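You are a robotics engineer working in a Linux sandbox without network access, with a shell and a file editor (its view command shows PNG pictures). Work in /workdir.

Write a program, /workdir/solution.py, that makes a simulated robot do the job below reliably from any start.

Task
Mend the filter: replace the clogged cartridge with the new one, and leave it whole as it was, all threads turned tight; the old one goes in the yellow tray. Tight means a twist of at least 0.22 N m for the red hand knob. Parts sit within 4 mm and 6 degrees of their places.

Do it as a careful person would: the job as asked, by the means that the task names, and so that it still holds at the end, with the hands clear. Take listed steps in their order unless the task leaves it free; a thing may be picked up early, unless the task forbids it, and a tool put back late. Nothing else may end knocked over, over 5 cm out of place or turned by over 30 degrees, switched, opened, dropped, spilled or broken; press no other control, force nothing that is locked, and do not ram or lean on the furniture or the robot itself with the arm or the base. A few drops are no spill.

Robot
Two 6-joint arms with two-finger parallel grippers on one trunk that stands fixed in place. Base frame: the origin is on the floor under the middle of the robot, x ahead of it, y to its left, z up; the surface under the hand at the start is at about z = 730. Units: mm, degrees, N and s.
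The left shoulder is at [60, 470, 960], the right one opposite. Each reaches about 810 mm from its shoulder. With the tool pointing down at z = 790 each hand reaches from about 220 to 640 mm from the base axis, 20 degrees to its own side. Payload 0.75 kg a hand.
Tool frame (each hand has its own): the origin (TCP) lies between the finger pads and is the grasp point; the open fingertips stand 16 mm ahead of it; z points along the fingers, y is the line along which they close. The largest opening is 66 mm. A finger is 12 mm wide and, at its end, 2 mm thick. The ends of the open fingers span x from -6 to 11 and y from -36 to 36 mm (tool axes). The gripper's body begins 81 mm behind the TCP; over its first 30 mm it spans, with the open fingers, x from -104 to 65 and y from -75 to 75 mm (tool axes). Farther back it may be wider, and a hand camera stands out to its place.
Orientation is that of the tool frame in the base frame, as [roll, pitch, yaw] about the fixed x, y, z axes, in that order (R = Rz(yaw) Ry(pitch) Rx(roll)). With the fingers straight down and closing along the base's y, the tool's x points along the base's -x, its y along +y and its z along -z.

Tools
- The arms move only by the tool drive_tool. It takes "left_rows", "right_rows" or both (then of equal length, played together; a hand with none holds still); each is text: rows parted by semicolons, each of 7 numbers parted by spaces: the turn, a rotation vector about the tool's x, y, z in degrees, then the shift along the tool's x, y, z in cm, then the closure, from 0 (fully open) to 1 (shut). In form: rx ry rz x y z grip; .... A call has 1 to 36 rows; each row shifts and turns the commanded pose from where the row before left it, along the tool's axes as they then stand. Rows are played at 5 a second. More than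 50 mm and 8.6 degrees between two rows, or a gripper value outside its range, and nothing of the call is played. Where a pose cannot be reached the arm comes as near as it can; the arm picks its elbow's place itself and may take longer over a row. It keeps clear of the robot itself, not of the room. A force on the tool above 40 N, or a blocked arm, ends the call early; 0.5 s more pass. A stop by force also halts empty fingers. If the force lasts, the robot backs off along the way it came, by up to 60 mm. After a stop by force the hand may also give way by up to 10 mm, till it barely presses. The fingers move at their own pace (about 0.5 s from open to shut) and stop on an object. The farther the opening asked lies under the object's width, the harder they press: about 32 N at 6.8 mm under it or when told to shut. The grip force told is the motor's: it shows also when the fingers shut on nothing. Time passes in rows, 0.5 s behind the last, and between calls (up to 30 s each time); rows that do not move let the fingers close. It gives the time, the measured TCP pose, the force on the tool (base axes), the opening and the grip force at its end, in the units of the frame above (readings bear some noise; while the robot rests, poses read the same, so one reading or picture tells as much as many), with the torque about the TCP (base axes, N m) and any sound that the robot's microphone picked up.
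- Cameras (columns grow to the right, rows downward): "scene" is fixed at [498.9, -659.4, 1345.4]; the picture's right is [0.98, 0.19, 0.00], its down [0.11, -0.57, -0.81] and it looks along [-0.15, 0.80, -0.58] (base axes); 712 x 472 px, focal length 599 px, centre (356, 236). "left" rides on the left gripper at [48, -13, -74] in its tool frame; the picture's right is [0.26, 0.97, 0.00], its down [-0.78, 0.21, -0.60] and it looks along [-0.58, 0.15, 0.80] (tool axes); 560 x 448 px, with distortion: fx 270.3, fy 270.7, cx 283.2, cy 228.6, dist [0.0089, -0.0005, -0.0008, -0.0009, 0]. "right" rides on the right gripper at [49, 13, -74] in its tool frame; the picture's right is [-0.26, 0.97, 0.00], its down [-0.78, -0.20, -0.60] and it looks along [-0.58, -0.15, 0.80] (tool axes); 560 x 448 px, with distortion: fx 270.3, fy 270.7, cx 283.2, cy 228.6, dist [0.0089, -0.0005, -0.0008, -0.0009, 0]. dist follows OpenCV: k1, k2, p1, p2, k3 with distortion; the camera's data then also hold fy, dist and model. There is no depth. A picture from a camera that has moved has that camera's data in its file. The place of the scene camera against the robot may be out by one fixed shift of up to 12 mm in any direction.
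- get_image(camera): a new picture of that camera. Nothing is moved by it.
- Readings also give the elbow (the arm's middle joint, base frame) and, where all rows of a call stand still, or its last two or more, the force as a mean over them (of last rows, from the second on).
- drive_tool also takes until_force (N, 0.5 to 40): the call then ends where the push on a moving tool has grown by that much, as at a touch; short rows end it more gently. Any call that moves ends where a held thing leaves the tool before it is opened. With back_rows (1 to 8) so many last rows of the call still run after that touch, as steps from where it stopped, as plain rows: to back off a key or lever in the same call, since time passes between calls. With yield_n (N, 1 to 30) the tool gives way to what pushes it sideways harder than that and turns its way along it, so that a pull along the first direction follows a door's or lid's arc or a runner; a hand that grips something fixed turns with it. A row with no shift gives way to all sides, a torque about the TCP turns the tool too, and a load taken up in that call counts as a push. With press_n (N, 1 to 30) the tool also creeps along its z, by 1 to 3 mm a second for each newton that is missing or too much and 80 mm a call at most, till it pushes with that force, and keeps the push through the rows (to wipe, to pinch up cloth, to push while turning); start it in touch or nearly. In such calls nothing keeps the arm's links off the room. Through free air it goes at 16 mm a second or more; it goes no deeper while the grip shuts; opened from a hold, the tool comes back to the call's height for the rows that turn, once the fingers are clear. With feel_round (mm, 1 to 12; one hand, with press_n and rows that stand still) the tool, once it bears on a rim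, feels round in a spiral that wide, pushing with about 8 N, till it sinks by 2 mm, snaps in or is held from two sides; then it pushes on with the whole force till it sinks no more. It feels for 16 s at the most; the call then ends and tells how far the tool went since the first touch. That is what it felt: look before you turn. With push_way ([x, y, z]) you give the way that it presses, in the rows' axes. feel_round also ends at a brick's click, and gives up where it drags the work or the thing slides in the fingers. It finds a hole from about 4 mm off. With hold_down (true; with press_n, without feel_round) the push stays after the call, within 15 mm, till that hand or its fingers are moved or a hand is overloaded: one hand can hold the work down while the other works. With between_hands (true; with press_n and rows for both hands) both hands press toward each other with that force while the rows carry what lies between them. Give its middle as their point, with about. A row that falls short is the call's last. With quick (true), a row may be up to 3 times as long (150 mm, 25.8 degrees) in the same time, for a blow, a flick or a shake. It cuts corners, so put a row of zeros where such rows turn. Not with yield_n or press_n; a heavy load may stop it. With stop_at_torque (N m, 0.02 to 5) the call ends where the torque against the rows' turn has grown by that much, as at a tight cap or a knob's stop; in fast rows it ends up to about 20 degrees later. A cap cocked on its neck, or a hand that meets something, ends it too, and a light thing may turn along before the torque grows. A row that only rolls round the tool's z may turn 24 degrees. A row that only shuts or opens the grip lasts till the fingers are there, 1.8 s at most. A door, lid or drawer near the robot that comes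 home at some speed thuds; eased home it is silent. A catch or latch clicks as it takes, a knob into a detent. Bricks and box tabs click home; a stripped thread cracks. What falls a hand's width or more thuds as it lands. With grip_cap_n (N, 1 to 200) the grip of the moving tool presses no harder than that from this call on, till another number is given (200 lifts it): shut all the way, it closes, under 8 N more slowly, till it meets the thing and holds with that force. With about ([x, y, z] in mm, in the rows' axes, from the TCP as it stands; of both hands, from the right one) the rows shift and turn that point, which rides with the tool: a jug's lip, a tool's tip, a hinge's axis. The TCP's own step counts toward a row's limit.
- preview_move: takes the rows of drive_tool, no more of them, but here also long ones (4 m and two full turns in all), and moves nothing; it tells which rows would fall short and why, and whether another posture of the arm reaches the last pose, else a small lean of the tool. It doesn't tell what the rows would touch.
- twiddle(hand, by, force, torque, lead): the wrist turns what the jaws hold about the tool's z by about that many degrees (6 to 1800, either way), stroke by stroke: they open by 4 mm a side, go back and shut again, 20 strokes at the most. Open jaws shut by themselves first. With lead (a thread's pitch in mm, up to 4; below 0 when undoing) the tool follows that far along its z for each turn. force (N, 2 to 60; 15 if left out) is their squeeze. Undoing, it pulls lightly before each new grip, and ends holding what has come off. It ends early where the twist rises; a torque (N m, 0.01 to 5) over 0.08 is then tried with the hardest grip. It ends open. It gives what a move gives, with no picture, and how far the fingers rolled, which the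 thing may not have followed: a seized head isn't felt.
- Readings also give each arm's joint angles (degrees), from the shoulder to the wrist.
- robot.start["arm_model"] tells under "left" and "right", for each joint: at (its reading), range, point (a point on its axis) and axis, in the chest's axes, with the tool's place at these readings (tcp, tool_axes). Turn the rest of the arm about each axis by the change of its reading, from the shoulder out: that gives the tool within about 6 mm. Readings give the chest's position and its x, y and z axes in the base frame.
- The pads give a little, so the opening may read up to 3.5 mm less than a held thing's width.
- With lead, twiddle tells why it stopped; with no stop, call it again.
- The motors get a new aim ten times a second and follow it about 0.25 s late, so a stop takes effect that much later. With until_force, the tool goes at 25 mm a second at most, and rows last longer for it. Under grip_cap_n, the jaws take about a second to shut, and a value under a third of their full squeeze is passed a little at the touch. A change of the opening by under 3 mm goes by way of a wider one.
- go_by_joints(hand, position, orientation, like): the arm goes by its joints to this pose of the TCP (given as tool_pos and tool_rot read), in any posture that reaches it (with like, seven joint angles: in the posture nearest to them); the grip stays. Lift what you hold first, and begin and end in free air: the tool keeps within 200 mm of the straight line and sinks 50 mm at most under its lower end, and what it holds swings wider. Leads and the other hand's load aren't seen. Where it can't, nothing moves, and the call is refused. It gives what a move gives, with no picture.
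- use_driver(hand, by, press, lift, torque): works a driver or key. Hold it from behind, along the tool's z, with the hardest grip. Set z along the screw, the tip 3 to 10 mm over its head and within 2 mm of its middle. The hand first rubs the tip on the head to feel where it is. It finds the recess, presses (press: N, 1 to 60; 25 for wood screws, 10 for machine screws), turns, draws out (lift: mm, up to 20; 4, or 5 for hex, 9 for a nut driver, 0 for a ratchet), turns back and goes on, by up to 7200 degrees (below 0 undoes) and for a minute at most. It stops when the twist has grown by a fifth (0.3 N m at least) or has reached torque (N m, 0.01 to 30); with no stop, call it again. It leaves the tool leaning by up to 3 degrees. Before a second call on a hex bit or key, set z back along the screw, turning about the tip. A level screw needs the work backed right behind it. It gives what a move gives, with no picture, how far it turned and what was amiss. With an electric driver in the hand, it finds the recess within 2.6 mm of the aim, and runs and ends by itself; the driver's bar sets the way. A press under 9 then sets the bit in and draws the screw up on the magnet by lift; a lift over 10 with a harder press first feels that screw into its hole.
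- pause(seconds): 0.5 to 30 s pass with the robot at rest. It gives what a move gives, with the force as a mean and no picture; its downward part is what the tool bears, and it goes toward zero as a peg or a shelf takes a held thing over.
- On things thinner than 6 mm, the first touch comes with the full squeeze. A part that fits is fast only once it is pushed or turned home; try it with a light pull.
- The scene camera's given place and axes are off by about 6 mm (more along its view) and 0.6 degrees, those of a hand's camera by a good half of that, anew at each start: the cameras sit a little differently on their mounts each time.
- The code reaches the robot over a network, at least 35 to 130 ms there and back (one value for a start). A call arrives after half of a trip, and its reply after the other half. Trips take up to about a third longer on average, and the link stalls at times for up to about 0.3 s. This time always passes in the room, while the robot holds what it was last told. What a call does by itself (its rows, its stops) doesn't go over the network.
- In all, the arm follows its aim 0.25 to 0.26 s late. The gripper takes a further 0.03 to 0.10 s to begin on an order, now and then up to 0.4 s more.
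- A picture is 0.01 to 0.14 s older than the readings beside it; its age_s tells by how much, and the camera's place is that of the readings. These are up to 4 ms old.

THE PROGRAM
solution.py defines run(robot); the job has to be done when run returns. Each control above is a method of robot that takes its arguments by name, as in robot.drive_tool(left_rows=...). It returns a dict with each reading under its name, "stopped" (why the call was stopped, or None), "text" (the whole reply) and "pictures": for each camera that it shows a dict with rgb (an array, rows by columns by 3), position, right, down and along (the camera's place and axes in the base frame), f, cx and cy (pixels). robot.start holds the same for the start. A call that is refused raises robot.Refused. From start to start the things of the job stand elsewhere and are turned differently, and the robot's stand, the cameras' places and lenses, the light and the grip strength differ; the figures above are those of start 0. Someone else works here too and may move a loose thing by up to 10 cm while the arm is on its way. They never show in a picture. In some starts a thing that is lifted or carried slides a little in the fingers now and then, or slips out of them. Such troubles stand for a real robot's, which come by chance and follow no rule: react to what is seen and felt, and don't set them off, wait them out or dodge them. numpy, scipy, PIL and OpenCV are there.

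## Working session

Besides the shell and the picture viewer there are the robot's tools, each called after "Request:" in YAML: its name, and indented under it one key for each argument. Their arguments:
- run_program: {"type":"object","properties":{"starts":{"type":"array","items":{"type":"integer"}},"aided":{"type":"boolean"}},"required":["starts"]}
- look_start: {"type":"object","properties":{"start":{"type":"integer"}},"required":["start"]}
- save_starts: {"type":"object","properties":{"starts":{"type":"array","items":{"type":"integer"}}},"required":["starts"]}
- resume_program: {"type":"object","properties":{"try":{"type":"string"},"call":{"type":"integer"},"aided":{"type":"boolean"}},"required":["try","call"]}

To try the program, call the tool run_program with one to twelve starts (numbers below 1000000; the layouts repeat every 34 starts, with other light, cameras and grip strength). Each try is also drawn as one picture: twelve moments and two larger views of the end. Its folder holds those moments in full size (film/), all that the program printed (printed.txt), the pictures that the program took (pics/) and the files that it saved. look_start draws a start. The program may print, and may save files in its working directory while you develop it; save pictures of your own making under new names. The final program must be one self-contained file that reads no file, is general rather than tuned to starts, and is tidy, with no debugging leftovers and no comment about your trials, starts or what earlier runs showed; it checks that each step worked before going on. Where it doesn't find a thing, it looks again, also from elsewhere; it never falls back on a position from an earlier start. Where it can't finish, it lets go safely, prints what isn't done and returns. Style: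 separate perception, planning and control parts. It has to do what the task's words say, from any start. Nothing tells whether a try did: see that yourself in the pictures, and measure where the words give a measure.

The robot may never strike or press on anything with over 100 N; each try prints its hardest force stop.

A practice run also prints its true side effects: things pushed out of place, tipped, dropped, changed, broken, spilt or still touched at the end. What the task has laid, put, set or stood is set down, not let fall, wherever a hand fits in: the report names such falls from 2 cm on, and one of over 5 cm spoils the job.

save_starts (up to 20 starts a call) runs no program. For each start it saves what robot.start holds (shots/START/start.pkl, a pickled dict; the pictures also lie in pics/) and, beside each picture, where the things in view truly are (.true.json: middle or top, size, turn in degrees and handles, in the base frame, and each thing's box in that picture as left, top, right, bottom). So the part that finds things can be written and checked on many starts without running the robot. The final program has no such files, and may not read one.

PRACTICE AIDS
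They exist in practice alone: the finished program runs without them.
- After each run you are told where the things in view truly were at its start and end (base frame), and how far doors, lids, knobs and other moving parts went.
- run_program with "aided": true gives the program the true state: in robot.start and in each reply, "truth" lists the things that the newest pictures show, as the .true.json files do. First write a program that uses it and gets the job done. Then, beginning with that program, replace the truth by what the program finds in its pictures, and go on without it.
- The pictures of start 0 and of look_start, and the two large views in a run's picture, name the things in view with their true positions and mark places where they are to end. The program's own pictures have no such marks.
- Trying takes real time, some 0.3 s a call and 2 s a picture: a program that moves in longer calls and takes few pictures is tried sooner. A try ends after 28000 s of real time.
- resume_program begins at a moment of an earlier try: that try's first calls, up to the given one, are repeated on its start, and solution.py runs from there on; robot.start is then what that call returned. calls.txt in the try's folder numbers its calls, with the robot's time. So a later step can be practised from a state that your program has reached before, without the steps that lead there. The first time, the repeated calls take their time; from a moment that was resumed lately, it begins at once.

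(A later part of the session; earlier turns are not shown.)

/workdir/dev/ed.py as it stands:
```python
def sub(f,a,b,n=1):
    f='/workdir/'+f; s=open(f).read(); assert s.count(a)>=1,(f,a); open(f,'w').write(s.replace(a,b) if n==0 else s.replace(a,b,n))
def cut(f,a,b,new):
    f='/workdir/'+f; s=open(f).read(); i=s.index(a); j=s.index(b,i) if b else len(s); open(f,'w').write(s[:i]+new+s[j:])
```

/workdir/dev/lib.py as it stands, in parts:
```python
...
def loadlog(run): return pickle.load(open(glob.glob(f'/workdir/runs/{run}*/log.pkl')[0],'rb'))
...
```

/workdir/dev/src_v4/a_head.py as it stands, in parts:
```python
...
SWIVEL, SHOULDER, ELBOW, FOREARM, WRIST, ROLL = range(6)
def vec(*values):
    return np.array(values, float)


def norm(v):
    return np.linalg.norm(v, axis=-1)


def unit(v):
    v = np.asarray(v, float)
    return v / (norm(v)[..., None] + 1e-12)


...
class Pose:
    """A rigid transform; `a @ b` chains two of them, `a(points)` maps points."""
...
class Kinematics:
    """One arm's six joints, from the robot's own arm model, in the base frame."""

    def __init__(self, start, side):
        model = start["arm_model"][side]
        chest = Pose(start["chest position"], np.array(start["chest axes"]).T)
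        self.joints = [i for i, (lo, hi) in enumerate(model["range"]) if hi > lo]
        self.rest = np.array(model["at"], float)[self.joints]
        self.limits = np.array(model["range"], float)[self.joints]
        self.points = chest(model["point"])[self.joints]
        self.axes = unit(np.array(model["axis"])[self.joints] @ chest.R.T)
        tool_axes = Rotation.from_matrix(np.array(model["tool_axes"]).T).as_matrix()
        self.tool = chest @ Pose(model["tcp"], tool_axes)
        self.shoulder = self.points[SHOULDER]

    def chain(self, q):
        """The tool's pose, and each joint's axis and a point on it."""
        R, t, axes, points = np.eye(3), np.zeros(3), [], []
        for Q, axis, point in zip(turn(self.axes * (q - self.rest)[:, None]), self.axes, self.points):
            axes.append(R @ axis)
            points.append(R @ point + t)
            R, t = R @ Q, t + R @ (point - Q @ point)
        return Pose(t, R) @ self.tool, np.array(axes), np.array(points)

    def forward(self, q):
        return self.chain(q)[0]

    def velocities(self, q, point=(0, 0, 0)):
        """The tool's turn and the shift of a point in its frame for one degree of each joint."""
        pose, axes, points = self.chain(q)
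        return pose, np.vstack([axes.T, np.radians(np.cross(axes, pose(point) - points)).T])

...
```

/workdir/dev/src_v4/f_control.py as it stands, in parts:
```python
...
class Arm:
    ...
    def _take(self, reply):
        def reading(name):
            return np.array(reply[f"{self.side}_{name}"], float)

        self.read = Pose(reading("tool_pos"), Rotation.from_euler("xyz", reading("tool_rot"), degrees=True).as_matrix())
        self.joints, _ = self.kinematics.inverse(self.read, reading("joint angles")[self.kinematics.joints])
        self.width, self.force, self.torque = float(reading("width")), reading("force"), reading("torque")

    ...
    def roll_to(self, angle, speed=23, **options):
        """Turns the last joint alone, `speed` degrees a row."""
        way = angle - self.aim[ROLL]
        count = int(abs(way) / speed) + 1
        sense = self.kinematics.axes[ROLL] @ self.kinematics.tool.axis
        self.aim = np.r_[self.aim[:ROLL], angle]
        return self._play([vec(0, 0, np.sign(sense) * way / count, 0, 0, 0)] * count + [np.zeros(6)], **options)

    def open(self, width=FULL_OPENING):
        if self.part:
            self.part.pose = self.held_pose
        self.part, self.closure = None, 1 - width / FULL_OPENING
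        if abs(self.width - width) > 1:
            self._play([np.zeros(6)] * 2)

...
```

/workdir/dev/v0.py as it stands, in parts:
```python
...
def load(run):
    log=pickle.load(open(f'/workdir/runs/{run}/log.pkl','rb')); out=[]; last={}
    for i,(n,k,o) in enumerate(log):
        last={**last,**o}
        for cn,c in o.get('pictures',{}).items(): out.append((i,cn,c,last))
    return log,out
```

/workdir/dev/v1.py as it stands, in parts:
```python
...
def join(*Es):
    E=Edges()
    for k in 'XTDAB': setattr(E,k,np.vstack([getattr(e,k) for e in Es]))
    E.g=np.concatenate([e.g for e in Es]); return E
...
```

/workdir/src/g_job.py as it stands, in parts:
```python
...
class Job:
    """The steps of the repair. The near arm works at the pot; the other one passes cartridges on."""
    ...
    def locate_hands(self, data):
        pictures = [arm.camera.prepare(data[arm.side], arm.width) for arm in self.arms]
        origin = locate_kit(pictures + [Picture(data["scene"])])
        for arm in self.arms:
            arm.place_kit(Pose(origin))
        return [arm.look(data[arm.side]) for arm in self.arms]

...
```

```bash
cd /workdir; cut -c1-215 runs/013_start33/trace.txt | sed -n '8,40p'; cut -c1-215 runs/013_start33/trace.txt | tail -22
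```

```text
1 l t4.7 r8 p[-121.4  269.1 1032.7] q[  9.4 -21.3 116.7   2.9  85.3  24.5] F[ 2.  -1.3  1.4] Tz-0.01 w66.1 tilt[ 1.1 -0.4]  
2 r t7.1 r9 p[ -91.7 -268.6 1023.7] q[52.1 16.6 74.3  0.  89.4 54.4] F[1.2 2.  0.4] Tz0.01 w66.1 tilt[0.2 0.9]  
3   look r 1 b106/117 pl42/42 err[ 1.1 -0.6  2.3 -1.8  1.1 -2.1] pot[-0.4 -0.4] y0.1 T(0 0 813 y-90 t0) 
3   find new cartridge True [  49.6 -204.2  783.8] tilt0 y0 T(50 -204 784 y-153 t0)
3 == bring_pot_in_reach
3 == take_off knob
3 == fetch knob left
3 == pick left knob 
3 == park right
4 r t10.7 r14 p[-123.  -570.  1032.4] q[ 11.4 -21.4 116.6  -0.   84.9 -26.2] F[1.1 1.4 0.8] Tz0.03 w66.1 tilt[0.6 1.1]  
5 l t14.5 r15 p[ -0.2   1.5 923.2] q[40.4 27.5 77.   2.7 76.2 39.4] F[-0.9 -0.1  0.4] Tz0.00 w66.1 tilt[-0.   0.8]  
6   look l 1 b38/56 pl36/36 err[ 0.6 -2.1 -0.8  1.4 -1.9  0.8] pot[-0.6 -0.4] y-0.5 T(0 0 813 y-90 t0) 
6   find knob True [ -0.1   1.5 885.8] tilt0 y-0 T(0 0 885 y-90 t0)
7 l t16.8 r8 p[  1.2   1.  893.1] q[40.6 30.2 78.7  1.8 72.7 40.2] F[ 2.4 -1.6  1.1] Tz0.01 w66.1 tilt[-0.2  0.3]  
8   look l 1 b27/35 pl30/30 err[ 0.9 -2.1 -0.7  1.3 -3.1  0.7] pot[-0.7 -0. ] y-0.2 T(0 0 813 y-90 t0) 
8   find knob True [ -0.3   0.8 886.3] tilt0 y0 T(0 0 885 y-90 t0)
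9 l t18.3 r4 p[ -0.7   2.5 892.2] q[40.5 30.2 78.9  1.8 73.2 40.1] F[ 4.  -4.2  1.3] Tz0.00 w66.1 tilt[-0.8  1.1]  
10 l t19.7 r4 p[ -0.6   1.2 890. ] q[40.6 30.1 79.5  2.  72.1 40.7] F[ 4.7 -4.3 -0.5] Tz0.00 w66.1 tilt[-0.4  0.5]  
11 l t21.0 r4 p[  0.3   2.1 893. ] q[40.4 29.6 79.9  2.  71.7 40.4] F[-2.3  1.4 -0.7] Tz-0.04 w66.1 tilt[0.  0.1]  
12 l t22.6 r3 p[  0.1   0.9 893.5] q[40.5 29.6 79.7  2.1 71.8 40.5] F[ 0.6 -0.9 -1.3] Tz0.00 w36.8 tilt[0. 0.]  
12 == unscrew left
12 == regrip left -150.0
13 l t23.6 r2 p[  0.3   1.1 893.5] q[40.5 29.6 79.8  2.  71.7 40.5] F[ 0.2 -0.7 -0.3] Tz-0.01 w51.9 tilt[0.1 0. ]  
14 l t25.9 r9 p[  0.6   1.  893.4] q[  40.5   29.6   79.7    2.    71.6 -139. ] F[ 2.9 -2.2 -0.4] Tz0.01 w51.9 tilt[0.1 0. ]  
15   look l 1 b34/34 pl31/31 err[ 1.  -2.3 -0.6  0.  -3.9 -0.3] pot[0.1 0.2] y-0.1 T(0 0 813 y-90 t0) 
15   find knob True [ -0.5   0.  885.1] tilt0 y-0 T(0 0 885 y-90 t0)
16 l t27.4 r3 p[ -0.7   0.3 892.4] q[  40.5   29.5   79.8    2.1   71.5 -139. ] F[ 3.6 -3.9 -0.2] Tz-0.01 w36.8 tilt[0.3 0. ]  
17 l t31.0 r15 p[ -1.1  -0.  893.5] q[ 40.5  29.4  79.8   2.2  71.6 164.8] F[-3.6  1.4 -0.7] Tz0.03 w36.8 held[ -0.9  -0.1 874.2][-0.1 -0.2]  
17 == regrip left -150.0
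18 l t33.0 r2 p[ -1.2  -0.1 893.4] q[ 40.5  29.4  79.8   2.2  71.6 164.9] F[ 1.9 -1.5  1.1] Tz0.03 w51.9 tilt[ 0.3 -0. ]  
19 l t36.8 r16 p[ -1.1   0.3 893.6] q[  40.5   29.4   79.9    2.    71.6 -159.6] F[ 1.1 -0.6 -0.8] Tz-0.03 w51.9 tilt[0.4 0.1]  
20   look l 1 b43/43 pl35/36 err[ 1.  -2.3 -0.5  0.  -3.7 -0.4] pot[ 0. -0.] y-0.1 T(0 0 813 y-90 t0) 
20   find knob True [ -0.8   0.  886.2] tilt0 y-56 T(0 0 886 y-146 t0)
194 l t375.9 r16 p[ -1.8   0.4 896.8] q[ 40.5  29.5  78.9   2.4  72.8 160.7] F[ 1.6 -0.4  0.6] Tz0.01 w51.9 tilt[-0.  0.]  
195   look l 1 b124/131 pl11/13 err[ 1.  -2.5 -0.4 -0.  -2.4 -0.4] pot[-0.1  0.3] y-0.1 T(0 0 813 y-90 t0) 
195   find knob True [ -1.3   0.7 885.9] tilt0 y-60 T(0 0 886 y138 t0)
196 l t377.4 r4 p[ -2.6   1.7 891.6] q[ 40.5  29.9  79.4   2.4  72.4 160.3] F[-3.6  3.6 -2.2] Tz0.02 w51.9 tilt[-0.3  0.4]  
197 l t378.8 r4 p[ -1.5   0.2 891.7] q[ 40.5  29.9  79.4   2.5  71.9 160.3] F[ 2.4 -1.3 -0.2] Tz0.05 w51.9 tilt[ 0. -0.]  
198 l t380.1 r3 p[ -0.6   0.6 891.8] q[ 40.4  29.8  79.4   2.4  71.8 160.2] F[ 2.8 -1.3  0.7] Tz-0.01 w36.8 tilt[ 0.2 -0. ]  
200 l t393.0 r66 p[ -0.9   1.8 891.3] q[ 40.4  30.   79.3   2.3  72.2 -64.7] F[1.3 0.5 1.6] Tz0.18 w36.8 held[ -1.1   1.4 873.4][ 0.1 -0. ] {'stop_at_torque': 0.1} stopped in row 10 (left hand): the torque grew by t
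200 == tighten left 0.004651872110006707
201 l t394.0 r2 p[ -0.9   1.8 891.3] q[ 40.4  30.   79.3   2.3  72.2 -64.7] F[ 0.8 -1.7  0.8] Tz-0.22 w36.8 held[ -1.1   1.4 873.4][ 0.1 -0. ]  
202 l t394.9 r2 p[ -0.9   1.8 891.3] q[ 40.4  30.   79.3   2.3  72.3 -66.1] F[-0.3 -0.1  0.1] Tz-0.27 w36.8 held[ -1.1   1.4 873.4][ 0.1 -0.1]  
203 l t395.9 r2 p[ -0.9   1.8 891.3] q[ 40.4  29.9  79.3   2.3  72.2 -67.9] F[0.5 0.1 0.3] Tz-0.31 w36.8 held[ -1.1   1.4 873.4][ 0.1 -0.1]  
204 l t396.8 r2 p[ -0.8   1.8 891.3] q[ 40.4  30.   79.3   2.3  72.3 -69.9] F[-0.2 -1.  -1.4] Tz-0.33 w36.8 held[ -1.    1.4 873.4][ 0.2 -0.1]  
205 l t397.6 r1 p[ -0.9   1.8 891.3] q[ 40.3  30.   79.3   2.4  72.2 -69.9] F[ 3.3 -3.3 -0.4] Tz0.19 w36.8 held[ -1.2   1.4 873.4][0.2 0. ]  
206 l t398.8 r2 p[ -1.2   1.6 891.3] q[ 40.4  29.9  79.4   2.5  72.1 -69.1] F[ 3.6 -2.8 -0.2] Tz0.04 w65.8 tilt[-0.1  0.1]  
207 l t400.7 r7 p[ -2.3   1.7 930.9] q[ 40.4  27.3  75.9   2.6  78.1 -68. ] F[-2.9  0.8 -2.6] Tz-0.02 w65.8 tilt[-0.1 -0.2]  
208   look l 1 b181/183 pl32/38 err[ 1.  -2.5 -0.2 -0.  -3.2 -0.8] pot[-0.4  0.2] y-0.2 T(0 0 813 y-90 t0) 
208   find knob True [ -1.1   0.4 884.6] tilt0 y70 T(0 0 885 y-91 t0)
208 == put_pot_back
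208 == clear_hands
208 == park left
209 l t404.4 r15 p[-127.   267.2 1035.8] q[ 10.3 -22.  116.6   2.2  86.1 -67.6] F[ 1.7 -0.4  1.9] Tz-0.00 w65.8 tilt[ 1.4 -1. ]  
209 == park right
```

```bash
cd /workdir; python3 - <<'EOF'
exec(open('/workdir/dev/lib.py').read())
for run,ns in (('013_start0',range(11,19)),('013_start4',list(range(12,19))+list(range(26,32))+list(range(41,46)))):
    log,looks=loadlog(run)
    for n in ns:
        name,k,o=log[n]
        print(run,n,name,o.get('t'),o.get('right_width'),o.get('right_grip_force'),[(t['name'][:8],t['centre'],t['yaw'],t['tilt']) for t in o.get('truth',[]) or [] if t['name'] in('red hand knob','dust filter pot')], ' | '.join(l for l in o['text'].split('\n') if not l.startswith(('t:','left_','right_','chest','left joints allow','right joints allow')))[:200])
EOF
ls runs/013_start4/film; cut -c1-215 runs/013_start4/trace.txt | sed -n '41,85p'
```

```text
013_start0 11 drive_tool 19.8 51.8 0.1 [('red hand', [470.0, -100.0, 885.0], -90.0, 0), ('dust fil', [470.0, -100.0, 813.0], -90.0, 0)] 
013_start0 12 drive_tool 21.2 36.8 31.7 [('red hand', [470.0, -100.0, 885.0], -90.0, 0), ('dust fil', [470.0, -100.0, 813.0], -90.0, 0)] 
013_start0 13 drive_tool 23.9 0.0 22.9 [('red hand', [478.0, -88.0, 889.0], -150.0, 4), ('dust fil', [472.0, -86.0, 817.0], -108.0, 4)] stopped in row 11 (right hand): the held thing left the tool; the commanded pose is now the measured one
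013_start0 14 drive_tool 24.7 0.0 23.5 [('red hand', [477.0, -88.0, 888.0], -150.0, 4), ('dust fil', [472.0, -86.0, 817.0], -108.0, 4)] 
013_start0 15 drive_tool 26.1 66.0 0.1 [('red hand', [467.0, -84.0, 885.0], -151.0, 0), ('dust fil', [467.0, -84.0, 813.0], -108.0, 0)] 
013_start0 16 drive_tool 28.1 66.0 0.0 [('red hand', [467.0, -84.0, 885.0], -151.0, 0), ('dust fil', [467.0, -84.0, 813.0], -108.0, 0)] 
013_start0 17 get_image None None None [('red hand', [467.0, -84.0, 885.0], -151.0, 0), ('dust fil', [467.0, -84.0, 813.0], -108.0, 0)] taken
013_start0 18 drive_tool 31.1 66.0 0.0 [('red hand', [467.0, -84.0, 885.0], -151.0, 0), ('dust fil', [467.0, -84.0, 813.0], -108.0, 0)] 
013_start4 12 get_image None None None [('red hand', [420.0, -50.0, 885.0], -90.0, 0), ('dust fil', [420.0, -50.0, 813.0], -90.0, 0)] taken
013_start4 13 drive_tool 21.9 36.8 32.1 [('red hand', [420.0, -50.0, 885.0], -90.0, 0), ('dust fil', [420.0, -50.0, 813.0], -90.0, 0)] 
013_start4 14 drive_tool 25.1 0.0 25.4 [('red hand', [429.0, -61.0, 888.0], 152.0, 3), ('dust fil', [428.0, -57.0, 816.0], -167.0, 3)] stopped in row 13 (right hand): the held thing left the tool; the commanded pose is now the measured one
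013_start4 15 drive_tool 25.8 0.0 25.3 [('red hand', [428.0, -57.0, 886.0], 152.0, 1), ('dust fil', [427.0, -55.0, 814.0], -167.0, 1)] 
013_start4 16 drive_tool 28.1 66.0 0.1 [('red hand', [427.0, -53.0, 885.0], 152.0, 0), ('dust fil', [427.0, -53.0, 813.0], -167.0, 0)] 
013_start4 17 drive_tool 30.0 66.0 0.1 [('red hand', [427.0, -53.0, 885.0], 152.0, 0), ('dust fil', [427.0, -53.0, 813.0], -167.0, 0)] 
013_start4 18 get_image None None None [('red hand', [427.0, -53.0, 885.0], 152.0, 0), ('dust fil', [427.0, -53.0, 813.0], -167.0, 0)] taken
013_start4 26 drive_tool 42.5 51.8 0.1 [('red hand', [427.0, -53.0, 885.0], 152.0, 0), ('dust fil', [427.0, -53.0, 813.0], -167.0, 0)] 
013_start4 27 get_image None None None [('red hand', [427.0, -53.0, 885.0], 152.0, 0), ('dust fil', [427.0, -53.0, 813.0], -167.0, 0)] taken
013_start4 28 drive_tool 44.1 36.8 31.6 [('red hand', [427.0, -53.0, 885.0], 152.0, 0), ('dust fil', [427.0, -53.0, 813.0], -167.0, 0)] 
013_start4 29 drive_tool 46.5 0.0 24.9 [('red hand', [431.0, -68.0, 890.0], 145.0, 7), ('dust fil', [430.0, -60.0, 819.0], -172.0, 7)] stopped in row 9 (right hand): the held thing left the tool; the commanded pose is now the measured one
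013_start4 30 drive_tool 47.2 0.0 25.5 [('red hand', [430.0, -63.0, 889.0], 145.0, 4), ('dust fil', [430.0, -57.0, 817.0], -172.0, 4)] 
013_start4 31 drive_tool 49.9 66.0 0.1 [('red hand', [429.0, -52.0, 885.0], 145.0, 0), ('dust fil', [429.0, -52.0, 813.0], -172.0, 0)] 
013_start4 41 get_image None None None [('red hand', [429.0, -52.0, 885.0], 145.0, 0), ('dust fil', [429.0, -52.0, 813.0], -172.0, 0)] taken
013_start4 42 drive_tool 63.8 36.8 32.0 [('red hand', [429.0, -52.0, 885.0], 145.0, 0), ('dust fil', [429.0, -52.0, 813.0], -172.0, 0)] 
013_start4 43 drive_tool 66.2 0.0 24.9 [('red hand', [427.0, -65.0, 890.0], 141.0, 7), ('dust fil', [427.0, -57.0, 819.0], -176.0, 7)] stopped in row 9 (right hand): the held thing left the tool; the commanded pose is now the measured one
013_start4 44 drive_tool 67.0 0.0 24.5 [('red hand', [427.0, -60.0, 889.0], 141.0, 5), ('dust fil', [426.0, -54.0, 817.0], -176.0, 5)] 
013_start4 45 drive_tool 69.6 66.0 0.0 [('red hand', [426.0, -48.0, 885.0], 141.0, 0), ('dust fil', [426.0, -48.0, 813.0], -176.0, 0)] 
00_0s.png
01_11s.png
02_25s.png
03_43s.png
04_55s.png
05_66s.png
06_80s.png
07_93s.png
08_105s.png
09_125s.png
10_143s.png
11_156s.png
18 == pick right knob 
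18 == park left
19 r t33.2 r12 p[  9.2  -5.4 934.4] q[47.8 46.2 42.  -0.1 92.8 95.5] F[-7.1 -8.2 -2.7] Tz0.01 w66.0 tilt[0.6 0.4]  
20   look r 1 b185/194 pl23/31 err[ 1.1 -1.2  1.5 -0.4  0.8 -0.4] pot[12.5 -6.9] y13.4 T(7 -3 813 y-167 t0) 
20   find knob True [  6.2  -2.9 884.3] tilt0 y-46 T(7 -3 885 y152 t0)
21 r t35.8 r9 p[  7.8  -4.1 895.2] q[48.1 46.6 48.7 -0.  85.8 95.9] F[-6.8 -7.3 -1.8] Tz-0.01 w66.0 tilt[0.5 0.2]  
22   look r 1 b134/144 pl23/31 err[ 1.1 -1.3  1.5 -0.1  1.1 -0.1] pot[12.4 -6.9] y13.2 T(7 -3 813 y-167 t0) 
22   find knob True [  6.1  -3.  884.3] tilt0 y-47 T(7 -3 885 y152 t0)
23 r t37.4 r4 p[  7.4  -3.7 893.2] q[48.1 47.2 48.1  0.1 86.5 95.9] F[-5.5 -6.4 -2.6] Tz0.01 w66.0 tilt[ 0.1 -0.1]  
24 r t38.8 r3 p[  7.4  -3.6 893.2] q[48.1 47.1 48.3  0.2 86.3 95.8] F[6.2 6.  8.5] Tz0.01 w36.8 tilt[0.1 0. ]  
24 == unscrew right
24 == regrip right -150.0
25 r t40.8 r2 p[  7.3  -3.6 893.4] q[48.1 47.  48.3  0.2 86.3 95.8] F[-3.1 -4.5 -1.2] Tz0.01 w51.8 tilt[0.1 0. ]  
26 r t42.5 r6 p[  7.6  -3.7 893.5] q[ 48.   47.1  48.1   0.2  86.4 -11.9] F[-1.4 -0.9 -0.5] Tz-0.02 w51.8 tilt[0.1 0.1]  
27   look r 1 b109/131 pl0/15 err[ 1.1 -1.3  1.5 -0.1  1.1 -0.4] pot[12.4 -6.9] y13.2 T(7 -3 813 y-167 t0) 
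27   find knob True [  6.7  -3.4 884.7] tilt0 y-46 T(7 -3 885 y152 t0)
28 r t44.1 r3 p[  6.8  -3.3 893.4] q[ 48.1  47.2  48.    0.2  86.6 -12.1] F[-7.7 -7.6 -1.1] Tz0.13 w36.8 tilt[ 0. -0.]  
29 r t46.5 r9 p[  4.8   7.6 901.4] q[ 48.9  46.4  47.8   0.6  85.1 150. ] F[ 0.8  4.7 -0.7] Tz-0.12 w0.0 tilt[1.3 2. ]  stopped in row 9 (right hand): the held thing left the tool; the commanded pose is now the meas
29 !!! take off the knob: the knob slipped out of the fingers
29 == recover
29 == come_clear
30 r t47.2 r1 p[  1.8  12.8 901.4] q[ 49.2  46.5  47.7   1.3  84.5 149.7] F[ 6.   8.8 -0.8] Tz-0.08 w0.0 tilt[1.1 2.9]  
31 r t49.9 r2 p[ -1.   16.2 901.7] q[ 49.6  46.4  47.8   1.6  84.2 149.6] F[4.9 6.7 1.2] Tz-0.00 w66.0 tilt[1.  3.3]  
32 r t51.8 r7 p[  4.   11.5 940. ] q[ 49.1  46.6  40.1   1.   92.1 150.3] F[-5.6 -5.2 -3.2] Tz0.05 w66.0 tilt[1.3 2.6]  
33   look r 1 b200/201 pl24/40 err[ 1.2 -1.2  1.4 -0.5  0.6 -0. ] pot[13.4 -6.9] y8.5 T(9 -2 813 y-172 t0) 
33   find_pot True [ 14.9  -6.7 742. ] y8.5 T(9 -2 813 y-172 t0)
33   find knob True [  8.2  -1.7 885.2] tilt0 y163 T(9 -2 885 y145 t0)
33 == take_off knob
33 == fetch knob right
33 == pick right knob 
33 == park left
34 r t55.0 r12 p[  6.6  -0.5 931.2] q[ 48.2  47.4  40.4   0.5  93.6 102.7] F[-6.4 -6.8 -3.5] Tz-0.04 w66.0 tilt[-0.1  0.4]  
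35   look r 1 b178/189 pl27/40 err[ 1.2 -1.2  1.4 -0.5  0.9 -0.4] pot[14.6 -6.5] y8.5 T(9 -2 813 y-172 t0) 
35   find knob True [  8.1  -1.8 884.3] tilt0 y-53 T(9 -2 885 y145 t0)
36 r t57.5 r9 p[  8.3  -2.4 892. ] q[ 48.1  47.7  47.2   0.2  86.7 102.9] F[ 1.9  3.2 -0.7] Tz0.04 w66.0 tilt[0.  0.1]  
37   look r 1 b149/158 pl23/33 err[ 1.2 -1.1  1.4 -0.1  1.  -0.6] pot[14.2 -6.1] y7.8 T(9 -2 813 y-172 t0) 
37   find knob True [  8.2  -1.7 884.5] tilt0 y-53 T(9 -2 885 y145 t0)
38 r t59.0 r3 p[  8.4  -1.8 892. ] q[ 48.1  47.9  46.8   0.4  87.1 102.9] F[-7.7 -8.3 -3. ] Tz-0.00 w36.8 tilt[-0.3  0. ]  
38 == unscrew right
38 == regrip right -150.0
39 r t60.5 r2 p[  8.4  -1.9 892.1] q[ 48.1  47.9  46.8   0.4  87.1 102.9] F[-4.8 -3.5 -2. ] Tz0.02 w51.8 tilt[-0.3  0. ]  
40 r t62.3 r6 p[  8.7  -1.4 892.4] q[48.1 48.  46.6  0.3 87.1 -5.3] F[-2.4 -2.8 -1.5] Tz-0.01 w51.8 tilt[-0.2  0.1]  
41   look r 1 b100/118 pl1/18 err[ 1.1 -1.2  1.5  0.2  1.  -0.6] pot[14.2 -6.1] y7.8 T(9 -2 813 y-172 t0) 
41   find knob True [  8.6  -2.4 884.8] tilt0 y-53 T(9 -2 885 y145 t0)
42 r t63.8 r3 p[  9.2  -1.5 892.5] q[48.1 48.  46.6  0.3 87.1 -5.3] F[-1.6 -1.   1. ] Tz-0.02 w36.8 tilt[-0.   0.1]  
```

```bash
cd /workdir; python3 dev/vl.py 013_start4 2 1.2 12 18; cp /tmp/m.png /tmp/m1.png;  python3 dev/vl.py 013_start0 2 1.2 10 17; python3 -c "
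import cv2,numpy as np; cv2.imwrite('/tmp/m.png',np.vstack([cv2.imread('/tmp/m1.png'),cv2.imread('/tmp/m.png')]))"
```

```text
(no output)
```

View /tmp/m.png

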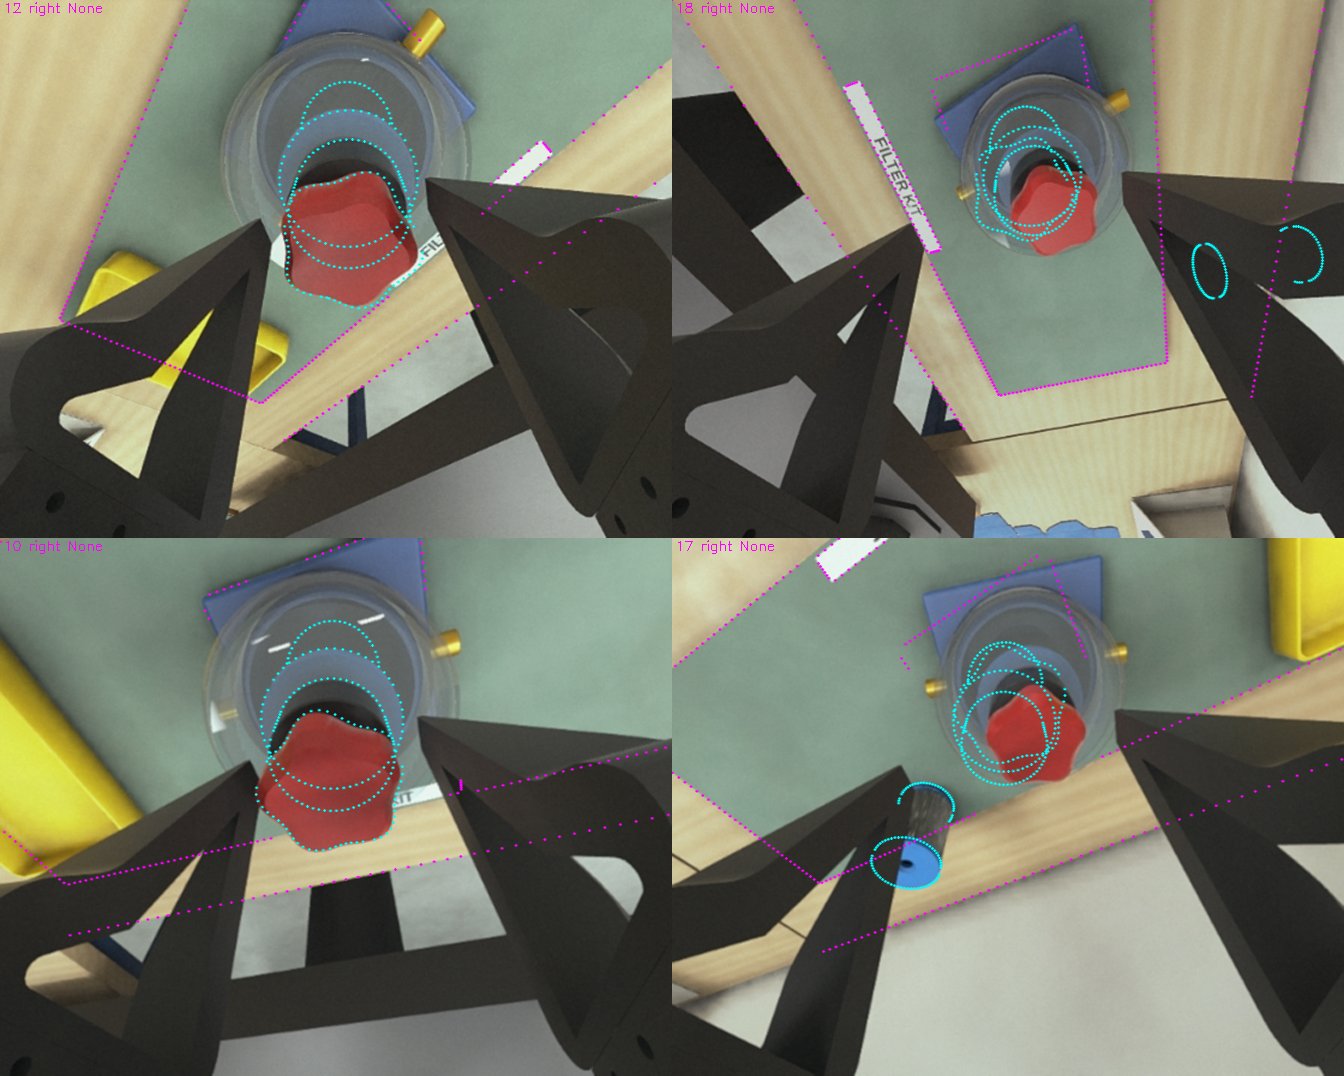

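```bash
cd /workdir; python3 - <<'EOF'
exec(open('/workdir/dev/ed.py').read())
f='src/a_head.py'
cut(f,'    """One arm\'s six joints','    def chain(','''    """One arm's six joints, from the robot's own arm model, in the base frame.

    On either arm the last joint's angle is counted so that it grows as a screw is undone.
    """

    def __init__(self, start, side):
        model = start["arm_model"][side]
        chest = Pose(start["chest position"], np.array(start["chest axes"]).T)
        tool_axes = Rotation.from_matrix(np.array(model["tool_axes"]).T).as_matrix()
        self.tool = chest @ Pose(model["tcp"], tool_axes)
        self.joints = [i for i, (lo, hi) in enumerate(model["range"]) if hi > lo]
        axes = unit(np.array(model["axis"])[self.joints] @ chest.R.T)
        self.signs = np.r_[np.ones(ROLL), -np.sign(axes[ROLL] @ self.tool.axis)]
        self.axes = axes * self.signs[:, None]
        self.rest = self.angles(model["at"])
        self.limits = np.sort(np.array(model["range"], float)[self.joints] * self.signs[:, None])
        self.points = chest(model["point"])[self.joints]
        self.shoulder = self.points[SHOULDER]

    def angles(self, readings):
        return np.array(readings, float)[self.joints] * self.signs

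''')
f='src/f_control.py'
sub(f,'reading("joint angles")[self.kinematics.joints])','self.kinematics.angles(reading("joint angles")))')
sub(f,'''        sense = self.kinematics.axes[ROLL] @ self.kinematics.tool.axis
''','')
sub(f,'np.sign(sense) * way / count','-way / count')
EOF
python3 - <<'EOF'
exec(open('/workdir/dev/lib.py').read())
st=pickle.load(open('/workdir/shots/0/start.pkl','rb'))
for s in ('left','right'):
    K=Kinematics(st,s); print(K.signs,K.rest,K.limits.tolist())
EOF
cut -c1-225 runs/013_start9/trace.txt | sed -n '5,62p'
```

```text
[1. 1. 1. 1. 1. 1.] [55.25 33.58 47.85  0.   99.38 55.09] [[-175.0, 175.0], [-104.0, 70.0], [2.0, 178.0], [-175.0, 175.0], [-105.0, 126.0], [-175.0, 175.0]]
[ 1.  1.  1.  1.  1. -1.] [ 40.17   5.68  81.44   0.    93.41 -39.93] [[-175.0, 175.0], [-104.0, 70.0], [2.0, 178.0], [-175.0, 175.0], [-105.0, 126.0], [-175.0, 175.0]]
0   find new cartridge True [ -90.1 -152.8  783.8] tilt0 y0 T(-90 -152 784 y-132 t0)
0 == bring_pot_in_reach
0 == slide_pot  5
0 == park right
1 r t5.5 r15 p[-126.7 -423.6 1033.7] q[  8.3 -22.6 117.    3.1  87.1 -33. ] F[-0.6  0.8  0. ] Tz-0.02 w66.0 tilt[1.  1.1]  
2 l t11.8 r28 p[  1.6  65.6 827.3] q[  34.2   37.    93.8   64.    41.2 -105.7] F[ 1.8 -0.1 -0.9] Tz-0.03 w66.0 tilt[  0.1 -44.1]  
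3   look l 1 b130/141 pl37/44 err[-1.6 -0.3  6.2 11.4  8.4  6.3] pot[-0.5 -0. ] y-0.2 T(0 0 813 y-90 t0) 
4 l t15.1 r12 p[ -1.4  64.9 777.5] q[  35.5   45.    93.9   76.    42.3 -121.2] F[ 0.  -0.6 -0.6] Tz0.04 w66.0 tilt[  0.  -43.9]  
5   look l 1 b37/59 pl4/38 err[-0.7 -0.2  6.2 12.2  7.9  3.6] pot[-0.5 -0. ] y-0.2 T(0 0 813 y-90 t0) 
6 l t16.9 r3 p[ -0.7  64.8 774.1] q[  35.5   45.    93.9   75.6   42.2 -121.3] F[ 1.3 -0.6  0. ] Tz0.03 w11.8 tilt[ -0.  -43.1]  
7 l t18.5 r12 p[  2.3  58.9 771.3] q[  36.    46.2   91.4   73.    42.3 -118.5] F[  7.  -10.5  -0.1] Tz0.10 w11.0 held[  2.   44.1 772. ][ 1.  57.3]  stops so far: 1, the hardest at 40 N | stopped in row 6 (left hand): the fo
8 l t19.3 r1 p[  2.1  58.9 771.3] q[  36.    46.2   91.6   73.6   42.2 -119. ] F[ 12.6 -14.4   0.1] Tz0.10 w11.0 held[  1.9  44.1 772. ][ 0.8 57.3]  stops so far: 1, the hardest at 40 N
9 l t20.7 r2 p[ -0.1  62.8 768.5] q[  35.9   46.    92.2   72.6   42.1 -118.9] F[ 3.6 -2.4 -1.7] Tz-0.03 w66.0 tilt[ -0.8 -42.2]  stops so far: 1, the hardest at 40 N
10 l t22.8 r7 p[ -4.5  68.1 804. ] q[  35.8   40.2   94.8   68.6   43.1 -114.1] F[-1.8  1.4 -0.9] Tz0.03 w66.0 tilt[ -0.9 -41.8]  stops so far: 1, the hardest at 40 N
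11   look l 1 b88/96 pl50/54 err[-1.  -0.2  6.1 12.4  6.7  4.7] pot[ 2.2 -5.3] y-0.9 T(2 -4 813 y-91 t0) 
11   find_pot True [  2.2  -5.2 742. ] y-0.9 T(2 -4 813 y-91 t0)
11 == park right
12 l t24.6 r4 p[  1.4  63.4 822.7] q[  35.1   39.2   93.6   69.2   45.2 -112.7] F[ 0.8 -0.2 -0.3] Tz-0.05 w66.0 tilt[ -1.  -43.5]  stops so far: 1, the hardest at 40 N
13   look l 1 b110/116 pl42/49 err[-1.2 -0.1  6.1 12.4  7.   5.4] pot[ 2.  -5.2] y-1.0 T(2 -4 813 y-91 t0) 
14 l t27.3 r10 p[  4.   63.2 774.6] q[  35.1   45.9   92.5   75.1   43.  -121.2] F[ 2.5 -1.4 -0.6] Tz0.00 w66.0 tilt[ -0.5 -43.7]  stops so far: 1, the hardest at 40 N
15   look l 1 b44/57 pl3/35 err[-0.7 -0.1  6.1 12.7  7.   3.5] pot[ 2.  -5.2] y-1.0 T(2 -4 813 y-91 t0) 
16 l t28.8 r4 p[  3.2  61.2 775.5] q[  35.1   45.9   92.5   76.1   43.8 -121.1] F[0.  1.3 0.6] Tz0.09 w66.0 tilt[ -0.8 -44. ]  stops so far: 1, the hardest at 40 N
17 l t30.4 r3 p[  2.6  60.9 776. ] q[  35.1   45.9   92.5   76.3   44.  -121.3] F[0.3 0.9 1.9] Tz0.00 w12.8 tilt[ -0.9 -44.1]  stops so far: 1, the hardest at 40 N
18 l t33.3 r11 p[  9.   44.4 770.1] q[  36.6   48.3   87.7   73.1   42.9 -116.6] F[-15.5  29.4  11.3] Tz0.12 w11.0 held[  8.8  28.3 768.7][ 0.7 57.3]  stops so far: 1, the hardest at 40 N
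19 l t35.1 r10 p[  9.6  39.8 770.7] q[  37.    48.6   86.8   72.8   42.7 -115.9] F[ 5.  -8.4  0.3] Tz0.20 w11.0 held[  9.4  23.7 769.3][ 0.7 57.3]  stops so far: 2, the hardest at 40 N | stopped in row 7 (left hand): the forc
20 l t35.9 r1 p[  9.7  40.  770.6] q[  37.    48.6   86.6   72.1   42.7 -115.4] F[-0.1 -4.3 -0.8] Tz0.02 w11.0 held[  9.5  23.9 769.2][ 0.9 57.3]  stops so far: 2, the hardest at 40 N
21 l t37.3 r2 p[ 11.4  40.1 771.5] q[  36.8   48.7   86.6   72.9   42.8 -115.7] F[ 0.7 -1.7  0.2] Tz-0.04 w66.0 tilt[ -0.5 -43.4]  stops so far: 2, the hardest at 40 N
22 l t39.3 r7 p[  9.9  41.  805.3] q[  36.8   44.1   87.7   69.1   44.3 -110.5] F[-2.3  2.2  0.5] Tz0.03 w66.0 tilt[ -0.9 -43.4]  stops so far: 2, the hardest at 40 N
23   look l 1 b99/101 pl26/54 err[-1.3  0.1  6.1 12.8  7.7  5.6] pot[  8.3 -26.1] y-1.7 T(8 -20 813 y-92 t0) 
23   find_pot True [  8.3 -20.1 742. ] y-2.1 T(8 -20 813 y-92 t0)
23 == park right
24 l t40.9 r4 p[ 12.4  46.4 824.8] q[  36.    42.1   87.7   67.1   46.4 -109.8] F[-1.1  0.2  0.1] Tz0.06 w66.0 tilt[ -1.7 -44. ]  stops so far: 2, the hardest at 40 N
25   look l 1 b104/106 pl39/43 err[-1.5  0.   6.1 12.6  7.8  6.6] pot[  8.3 -19.8] y-1.7 T(8 -20 813 y-92 t0) 
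26 l t43.8 r11 p[ 13.1  48.1 774.2] q[  35.9   48.6   86.8   72.    44.  -116.4] F[-0.3  0.2 -1.2] Tz-0.03 w66.0 tilt[ -1.2 -43.9]  stops so far: 2, the hardest at 40 N
27   look l 1 b47/66 pl2/34 err[-0.9 -0.   6.1 12.6  7.9  4.5] pot[  8.3 -19.8] y-1.7 T(8 -20 813 y-92 t0) 
28 l t45.4 r4 p[ 11.5  46.6 773.6] q[  36.    48.6   87.    72.9   44.4 -117.7] F[ 3.7 -2.  -1.6] Tz0.01 w66.0 tilt[ -1.4 -44. ]  stops so far: 2, the hardest at 40 N
29 l t47.0 r3 p[ 10.   47.6 772.8] q[  36.    48.5   87.    72.2   44.5 -117.1] F[-0.7  0.8  0.2] Tz-0.01 w11.0 tilt[ -1.8 -43.7]  stops so far: 2, the hardest at 40 N
30 l t49.4 r9 p[ 11.5  42.3 770.3] q[  36.7   49.    86.    71.4   43.3 -115.2] F[-10.7  25.7   9.9] Tz-0.02 w10.8 held[ 11.1  24.8 772.3][ 1.4 57.3]  stops so far: 2, the hardest at 40 N
31 l t51.5 r10 p[ 11.3  40.5 770.4] q[  37.    49.1   85.6   70.7   43.2 -114.2] F[-0.4 -1.5  1.1] Tz0.04 w10.8 held[ 11.   23.  772.3][ 1.3 57.3]  stops so far: 3, the hardest at 40 N | stopped in row 8 (left hand): the forc
32 l t52.3 r1 p[ 11.4  40.5 770.3] q[  37.    49.2   85.4   70.4   43.3 -113.9] F[-2.9  1.5 -0.5] Tz0.02 w10.5 held[ 11.   23.  772.1][ 1.4 57.3]  stops so far: 3, the hardest at 40 N
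33 l t53.7 r2 p[ 11.7  39.5 771. ] q[  37.1   49.1   85.6   71.1   42.9 -114.1] F[-0.3  0.8 -1. ] Tz0.01 w65.8 tilt[ -0.9 -43.1]  stops so far: 3, the hardest at 40 N
34 l t55.7 r7 p[ 13.7  37.7 809.7] q[  37.1   44.2   86.3   67.8   44.1 -109.1] F[ 2.9 -1.8 -1.3] Tz0.02 w65.8 tilt[ -0.5 -43.3]  stops so far: 3, the hardest at 40 N
35   look l 1 b83/94 pl31/51 err[-1.5  0.   6.1 12.4  6.3  6.3] pot[  9.3 -25.7] y-2.3 T(10 -24 813 y-92 t0) 
35   find_pot False [  9.3 -25.7 742. ] y-2.3 T(10 -24 813 y-92 t0)
35 !!! bring the pot in reach: the pot does not slide to its place
35 == recover
35 == come_clear
36 l t57.1 r1 p[ 13.4  35.9 811.5] q[  37.1   44.2   86.3   67.8   44.1 -109.1] F[-0.1  0.4 -0.8] Tz0.02 w65.8 tilt[ -0.6 -43.7]  stops so far: 3, the hardest at 40 N
37 l t59.1 r7 p[ 14.9  34.1 851.9] q[  37.3   39.5   86.1   63.5   45.5 -103.1] F[ 3.1 -3.  -0.5] Tz0.00 w65.8 tilt[ -0.1 -43.7]  stops so far: 3, the hardest at 40 N
38   look l 1 b77/90 pl9/18 err[-2.   0.2  6.  11.6  6.8  7.7] pot[  9.3 -25.7] y-2.3 T(10 -24 813 y-92 t0) 
38   find_pot False [  9.3 -25.7 742. ] y-2.3 T(10 -24 813 y-92 t0)
38 == bring_pot_in_reach
38 == slide_pot  5
38 == park right
39 l t61.2 r4 p[  9.5  39.4 822.9] q[  36.9   42.9   86.3   65.3   46.  -107.4] F[ 0.3  0.3 -1.3] Tz-0.02 w65.8 tilt[ -2.1 -43.7]  stops so far: 3, the hardest at 40 N
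40   look l 1 b69/98 pl28/47 err[-1.7 -0.   6.1 12.1  6.4  6.8] pot[  9.1 -25.2] y-2.5 T(10 -24 813 y-92 t0) 
41 l t63.9 r10 p[ 13.4  38.9 777.7] q[  36.6   49.    85.2   70.9   44.1 -115.6] F[ 3.8 -2.4 -1.1] Tz0.02 w65.8 tilt[ -1.5 -44. ]  stops so far: 3, the hardest at 40 N
42   look l 1 b33/63 pl1/42 err[-1.3 -0.2  6.  12.2  6.6  5.2] pot[  9.1 -25.2] y-2.5 T(10 -24 813 y-92 t0) 
```

```bash
cd /workdir; python3 - <<'EOF'
exec(open('/workdir/dev/lib.py').read())
st=pickle.load(open('/workdir/shots/9/start.pkl','rb'))
K=Kinematics(st,'right'); print(K.points,K.axes,K.tool.p)
for e in (2,5,10,15,20,25,30,35,40,50,60):
    q=vec(50,50,e,0,90,0); p=K.forward(q); w=p.p-200*p.axis; print(e,norm(w-K.shoulder).round(1),norm(K.chain(q)[2][WRIST]-K.shoulder).round(1))
import json
for s in (0,4,9,33,8,12,16,17,23,26,30):
    st=pickle.load(open(f'/workdir/shots/{s}/start.pkl','rb'))
    class R: start=st
    j=Job(R); 
    try:
        pics=j.locate_hands(st['pictures']); print(s,[a.error[:3] for a in j.arms], st['chest position'])
    except Exception as e: print(e)
EOF
grep -h "look r" runs/013_start9/trace.txt | head -3; grep -n "allow" -m2 -r runs/013_start9/calls.txt | head; head -c 600 runs/013_start9/calls.txt
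```

```text
[[  59.9 -470.   912. ]
 [  59.9 -470.   960. ]
 [ 119.9 -366.3 1241.4]
 [ 219.8 -193.6 1254.9]
 [ 269.8 -107.2 1261.6]
 [ 269.  -108.2 1156.8]] [[ 0.    0.    1.  ]
 [-0.87  0.5   0.  ]
 [-0.87  0.5   0.  ]
 [ 0.5   0.86  0.07]
 [-0.87  0.5   0.  ]
 [ 0.01  0.01  1.  ]] [ 268.4 -109.  1061.8]
2 603.8 603.9
5 604.9 605.0
10 605.7 605.8
15 605.5 605.5
20 604.0 604.1
25 601.4 601.5
30 597.7 597.8
35 592.8 592.9
40 586.8 586.9
50 571.5 571.5
60 551.8 551.8
0 [array([ 3.32, -2.34,  0.24]), array([-1.61, -0.35,  2.53])] [-0.0, -0.2, 960.1]
4 [array([ 1.16,  0.14, -0.  ]), array([ 1.14, -1.33,  1.36])] [-0.0, 0.0, 960.0]
9 [array([-5.52,  0.66,  2.01]), array([-1.79, -3.08,  5.03])] [-0.1, 0.0, 960.0]
33 [array([ 2.25, -2.2 ,  0.41]), array([ 1.14, -0.44,  2.49])] [-0.1, -0.0, 960.0]
8 [array([-0.48, -1.61, -1.99]), array([-4.22, -3.99,  1.99])] [0.1, -0.1, 959.9]
12 [array([ 5.13, -1.5 , -4.49]), array([-0.45,  2.66, -0.91])] [0.0, 0.0, 959.9]
16 [array([0.85, 0.75, 1.23]), array([-1.15,  0.54,  3.28])] [0.1, 0.0, 960.0]
17 [array([ 2.25,  1.73, -6.77]), array([ 0.71,  3.39, -0.87])] [0.1, 0.2, 960.0]
23 [array([-3.81, -2.55, -0.66]), array([-0.18, -1.13,  3.57])] [0.0, -0.1, 959.9]
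26 [array([ 1.24, -1.44,  1.13]), array([0.41, 0.89, 0.98])] [0.1, 0.2, 960.3]
30 [array([-0.63, -0.8 ,  1.47]), array([4.6 , 4.66, 1.05])] [0.2, -0.1, 960.1]
0   look r 1 b233/233 pl59/66 err[ -1.8  -3.1   5.  -16.2   1.7  -4. ] pot[-0.2 -0.2] y-0.0 T(0 0 813 y-90 t0) 
1 5.5 s drive_tool
2 11.8 s drive_tool
3 11.9 s get_image
4 15.1 s drive_tool
5 15.2 s get_image
6 16.9 s drive_tool
7 18.5 s drive_tool
8 19.3 s drive_tool
9 20.7 s drive_tool
10 22.8 s drive_tool
11 23.1 s get_image
12 24.6 s drive_tool
13 24.6 s get_image
14 27.3 s drive_tool
15 27.4 s get_image
16 28.8 s drive_tool
17 30.4 s drive_tool
18 33.3 s drive_tool
19 35.1 s drive_tool
20 35.9 s drive_tool
21 37.3 s drive_tool
22 39.3 s drive_tool
23 39.4 s get_image
24 40.9 s drive_tool
25 41.0 s get_image
26 43.8 s drive_tool
27 43.9 s get_image
28 45.4 s drive_tool
29 47.0 s drive_tool
30 49.4 s
```

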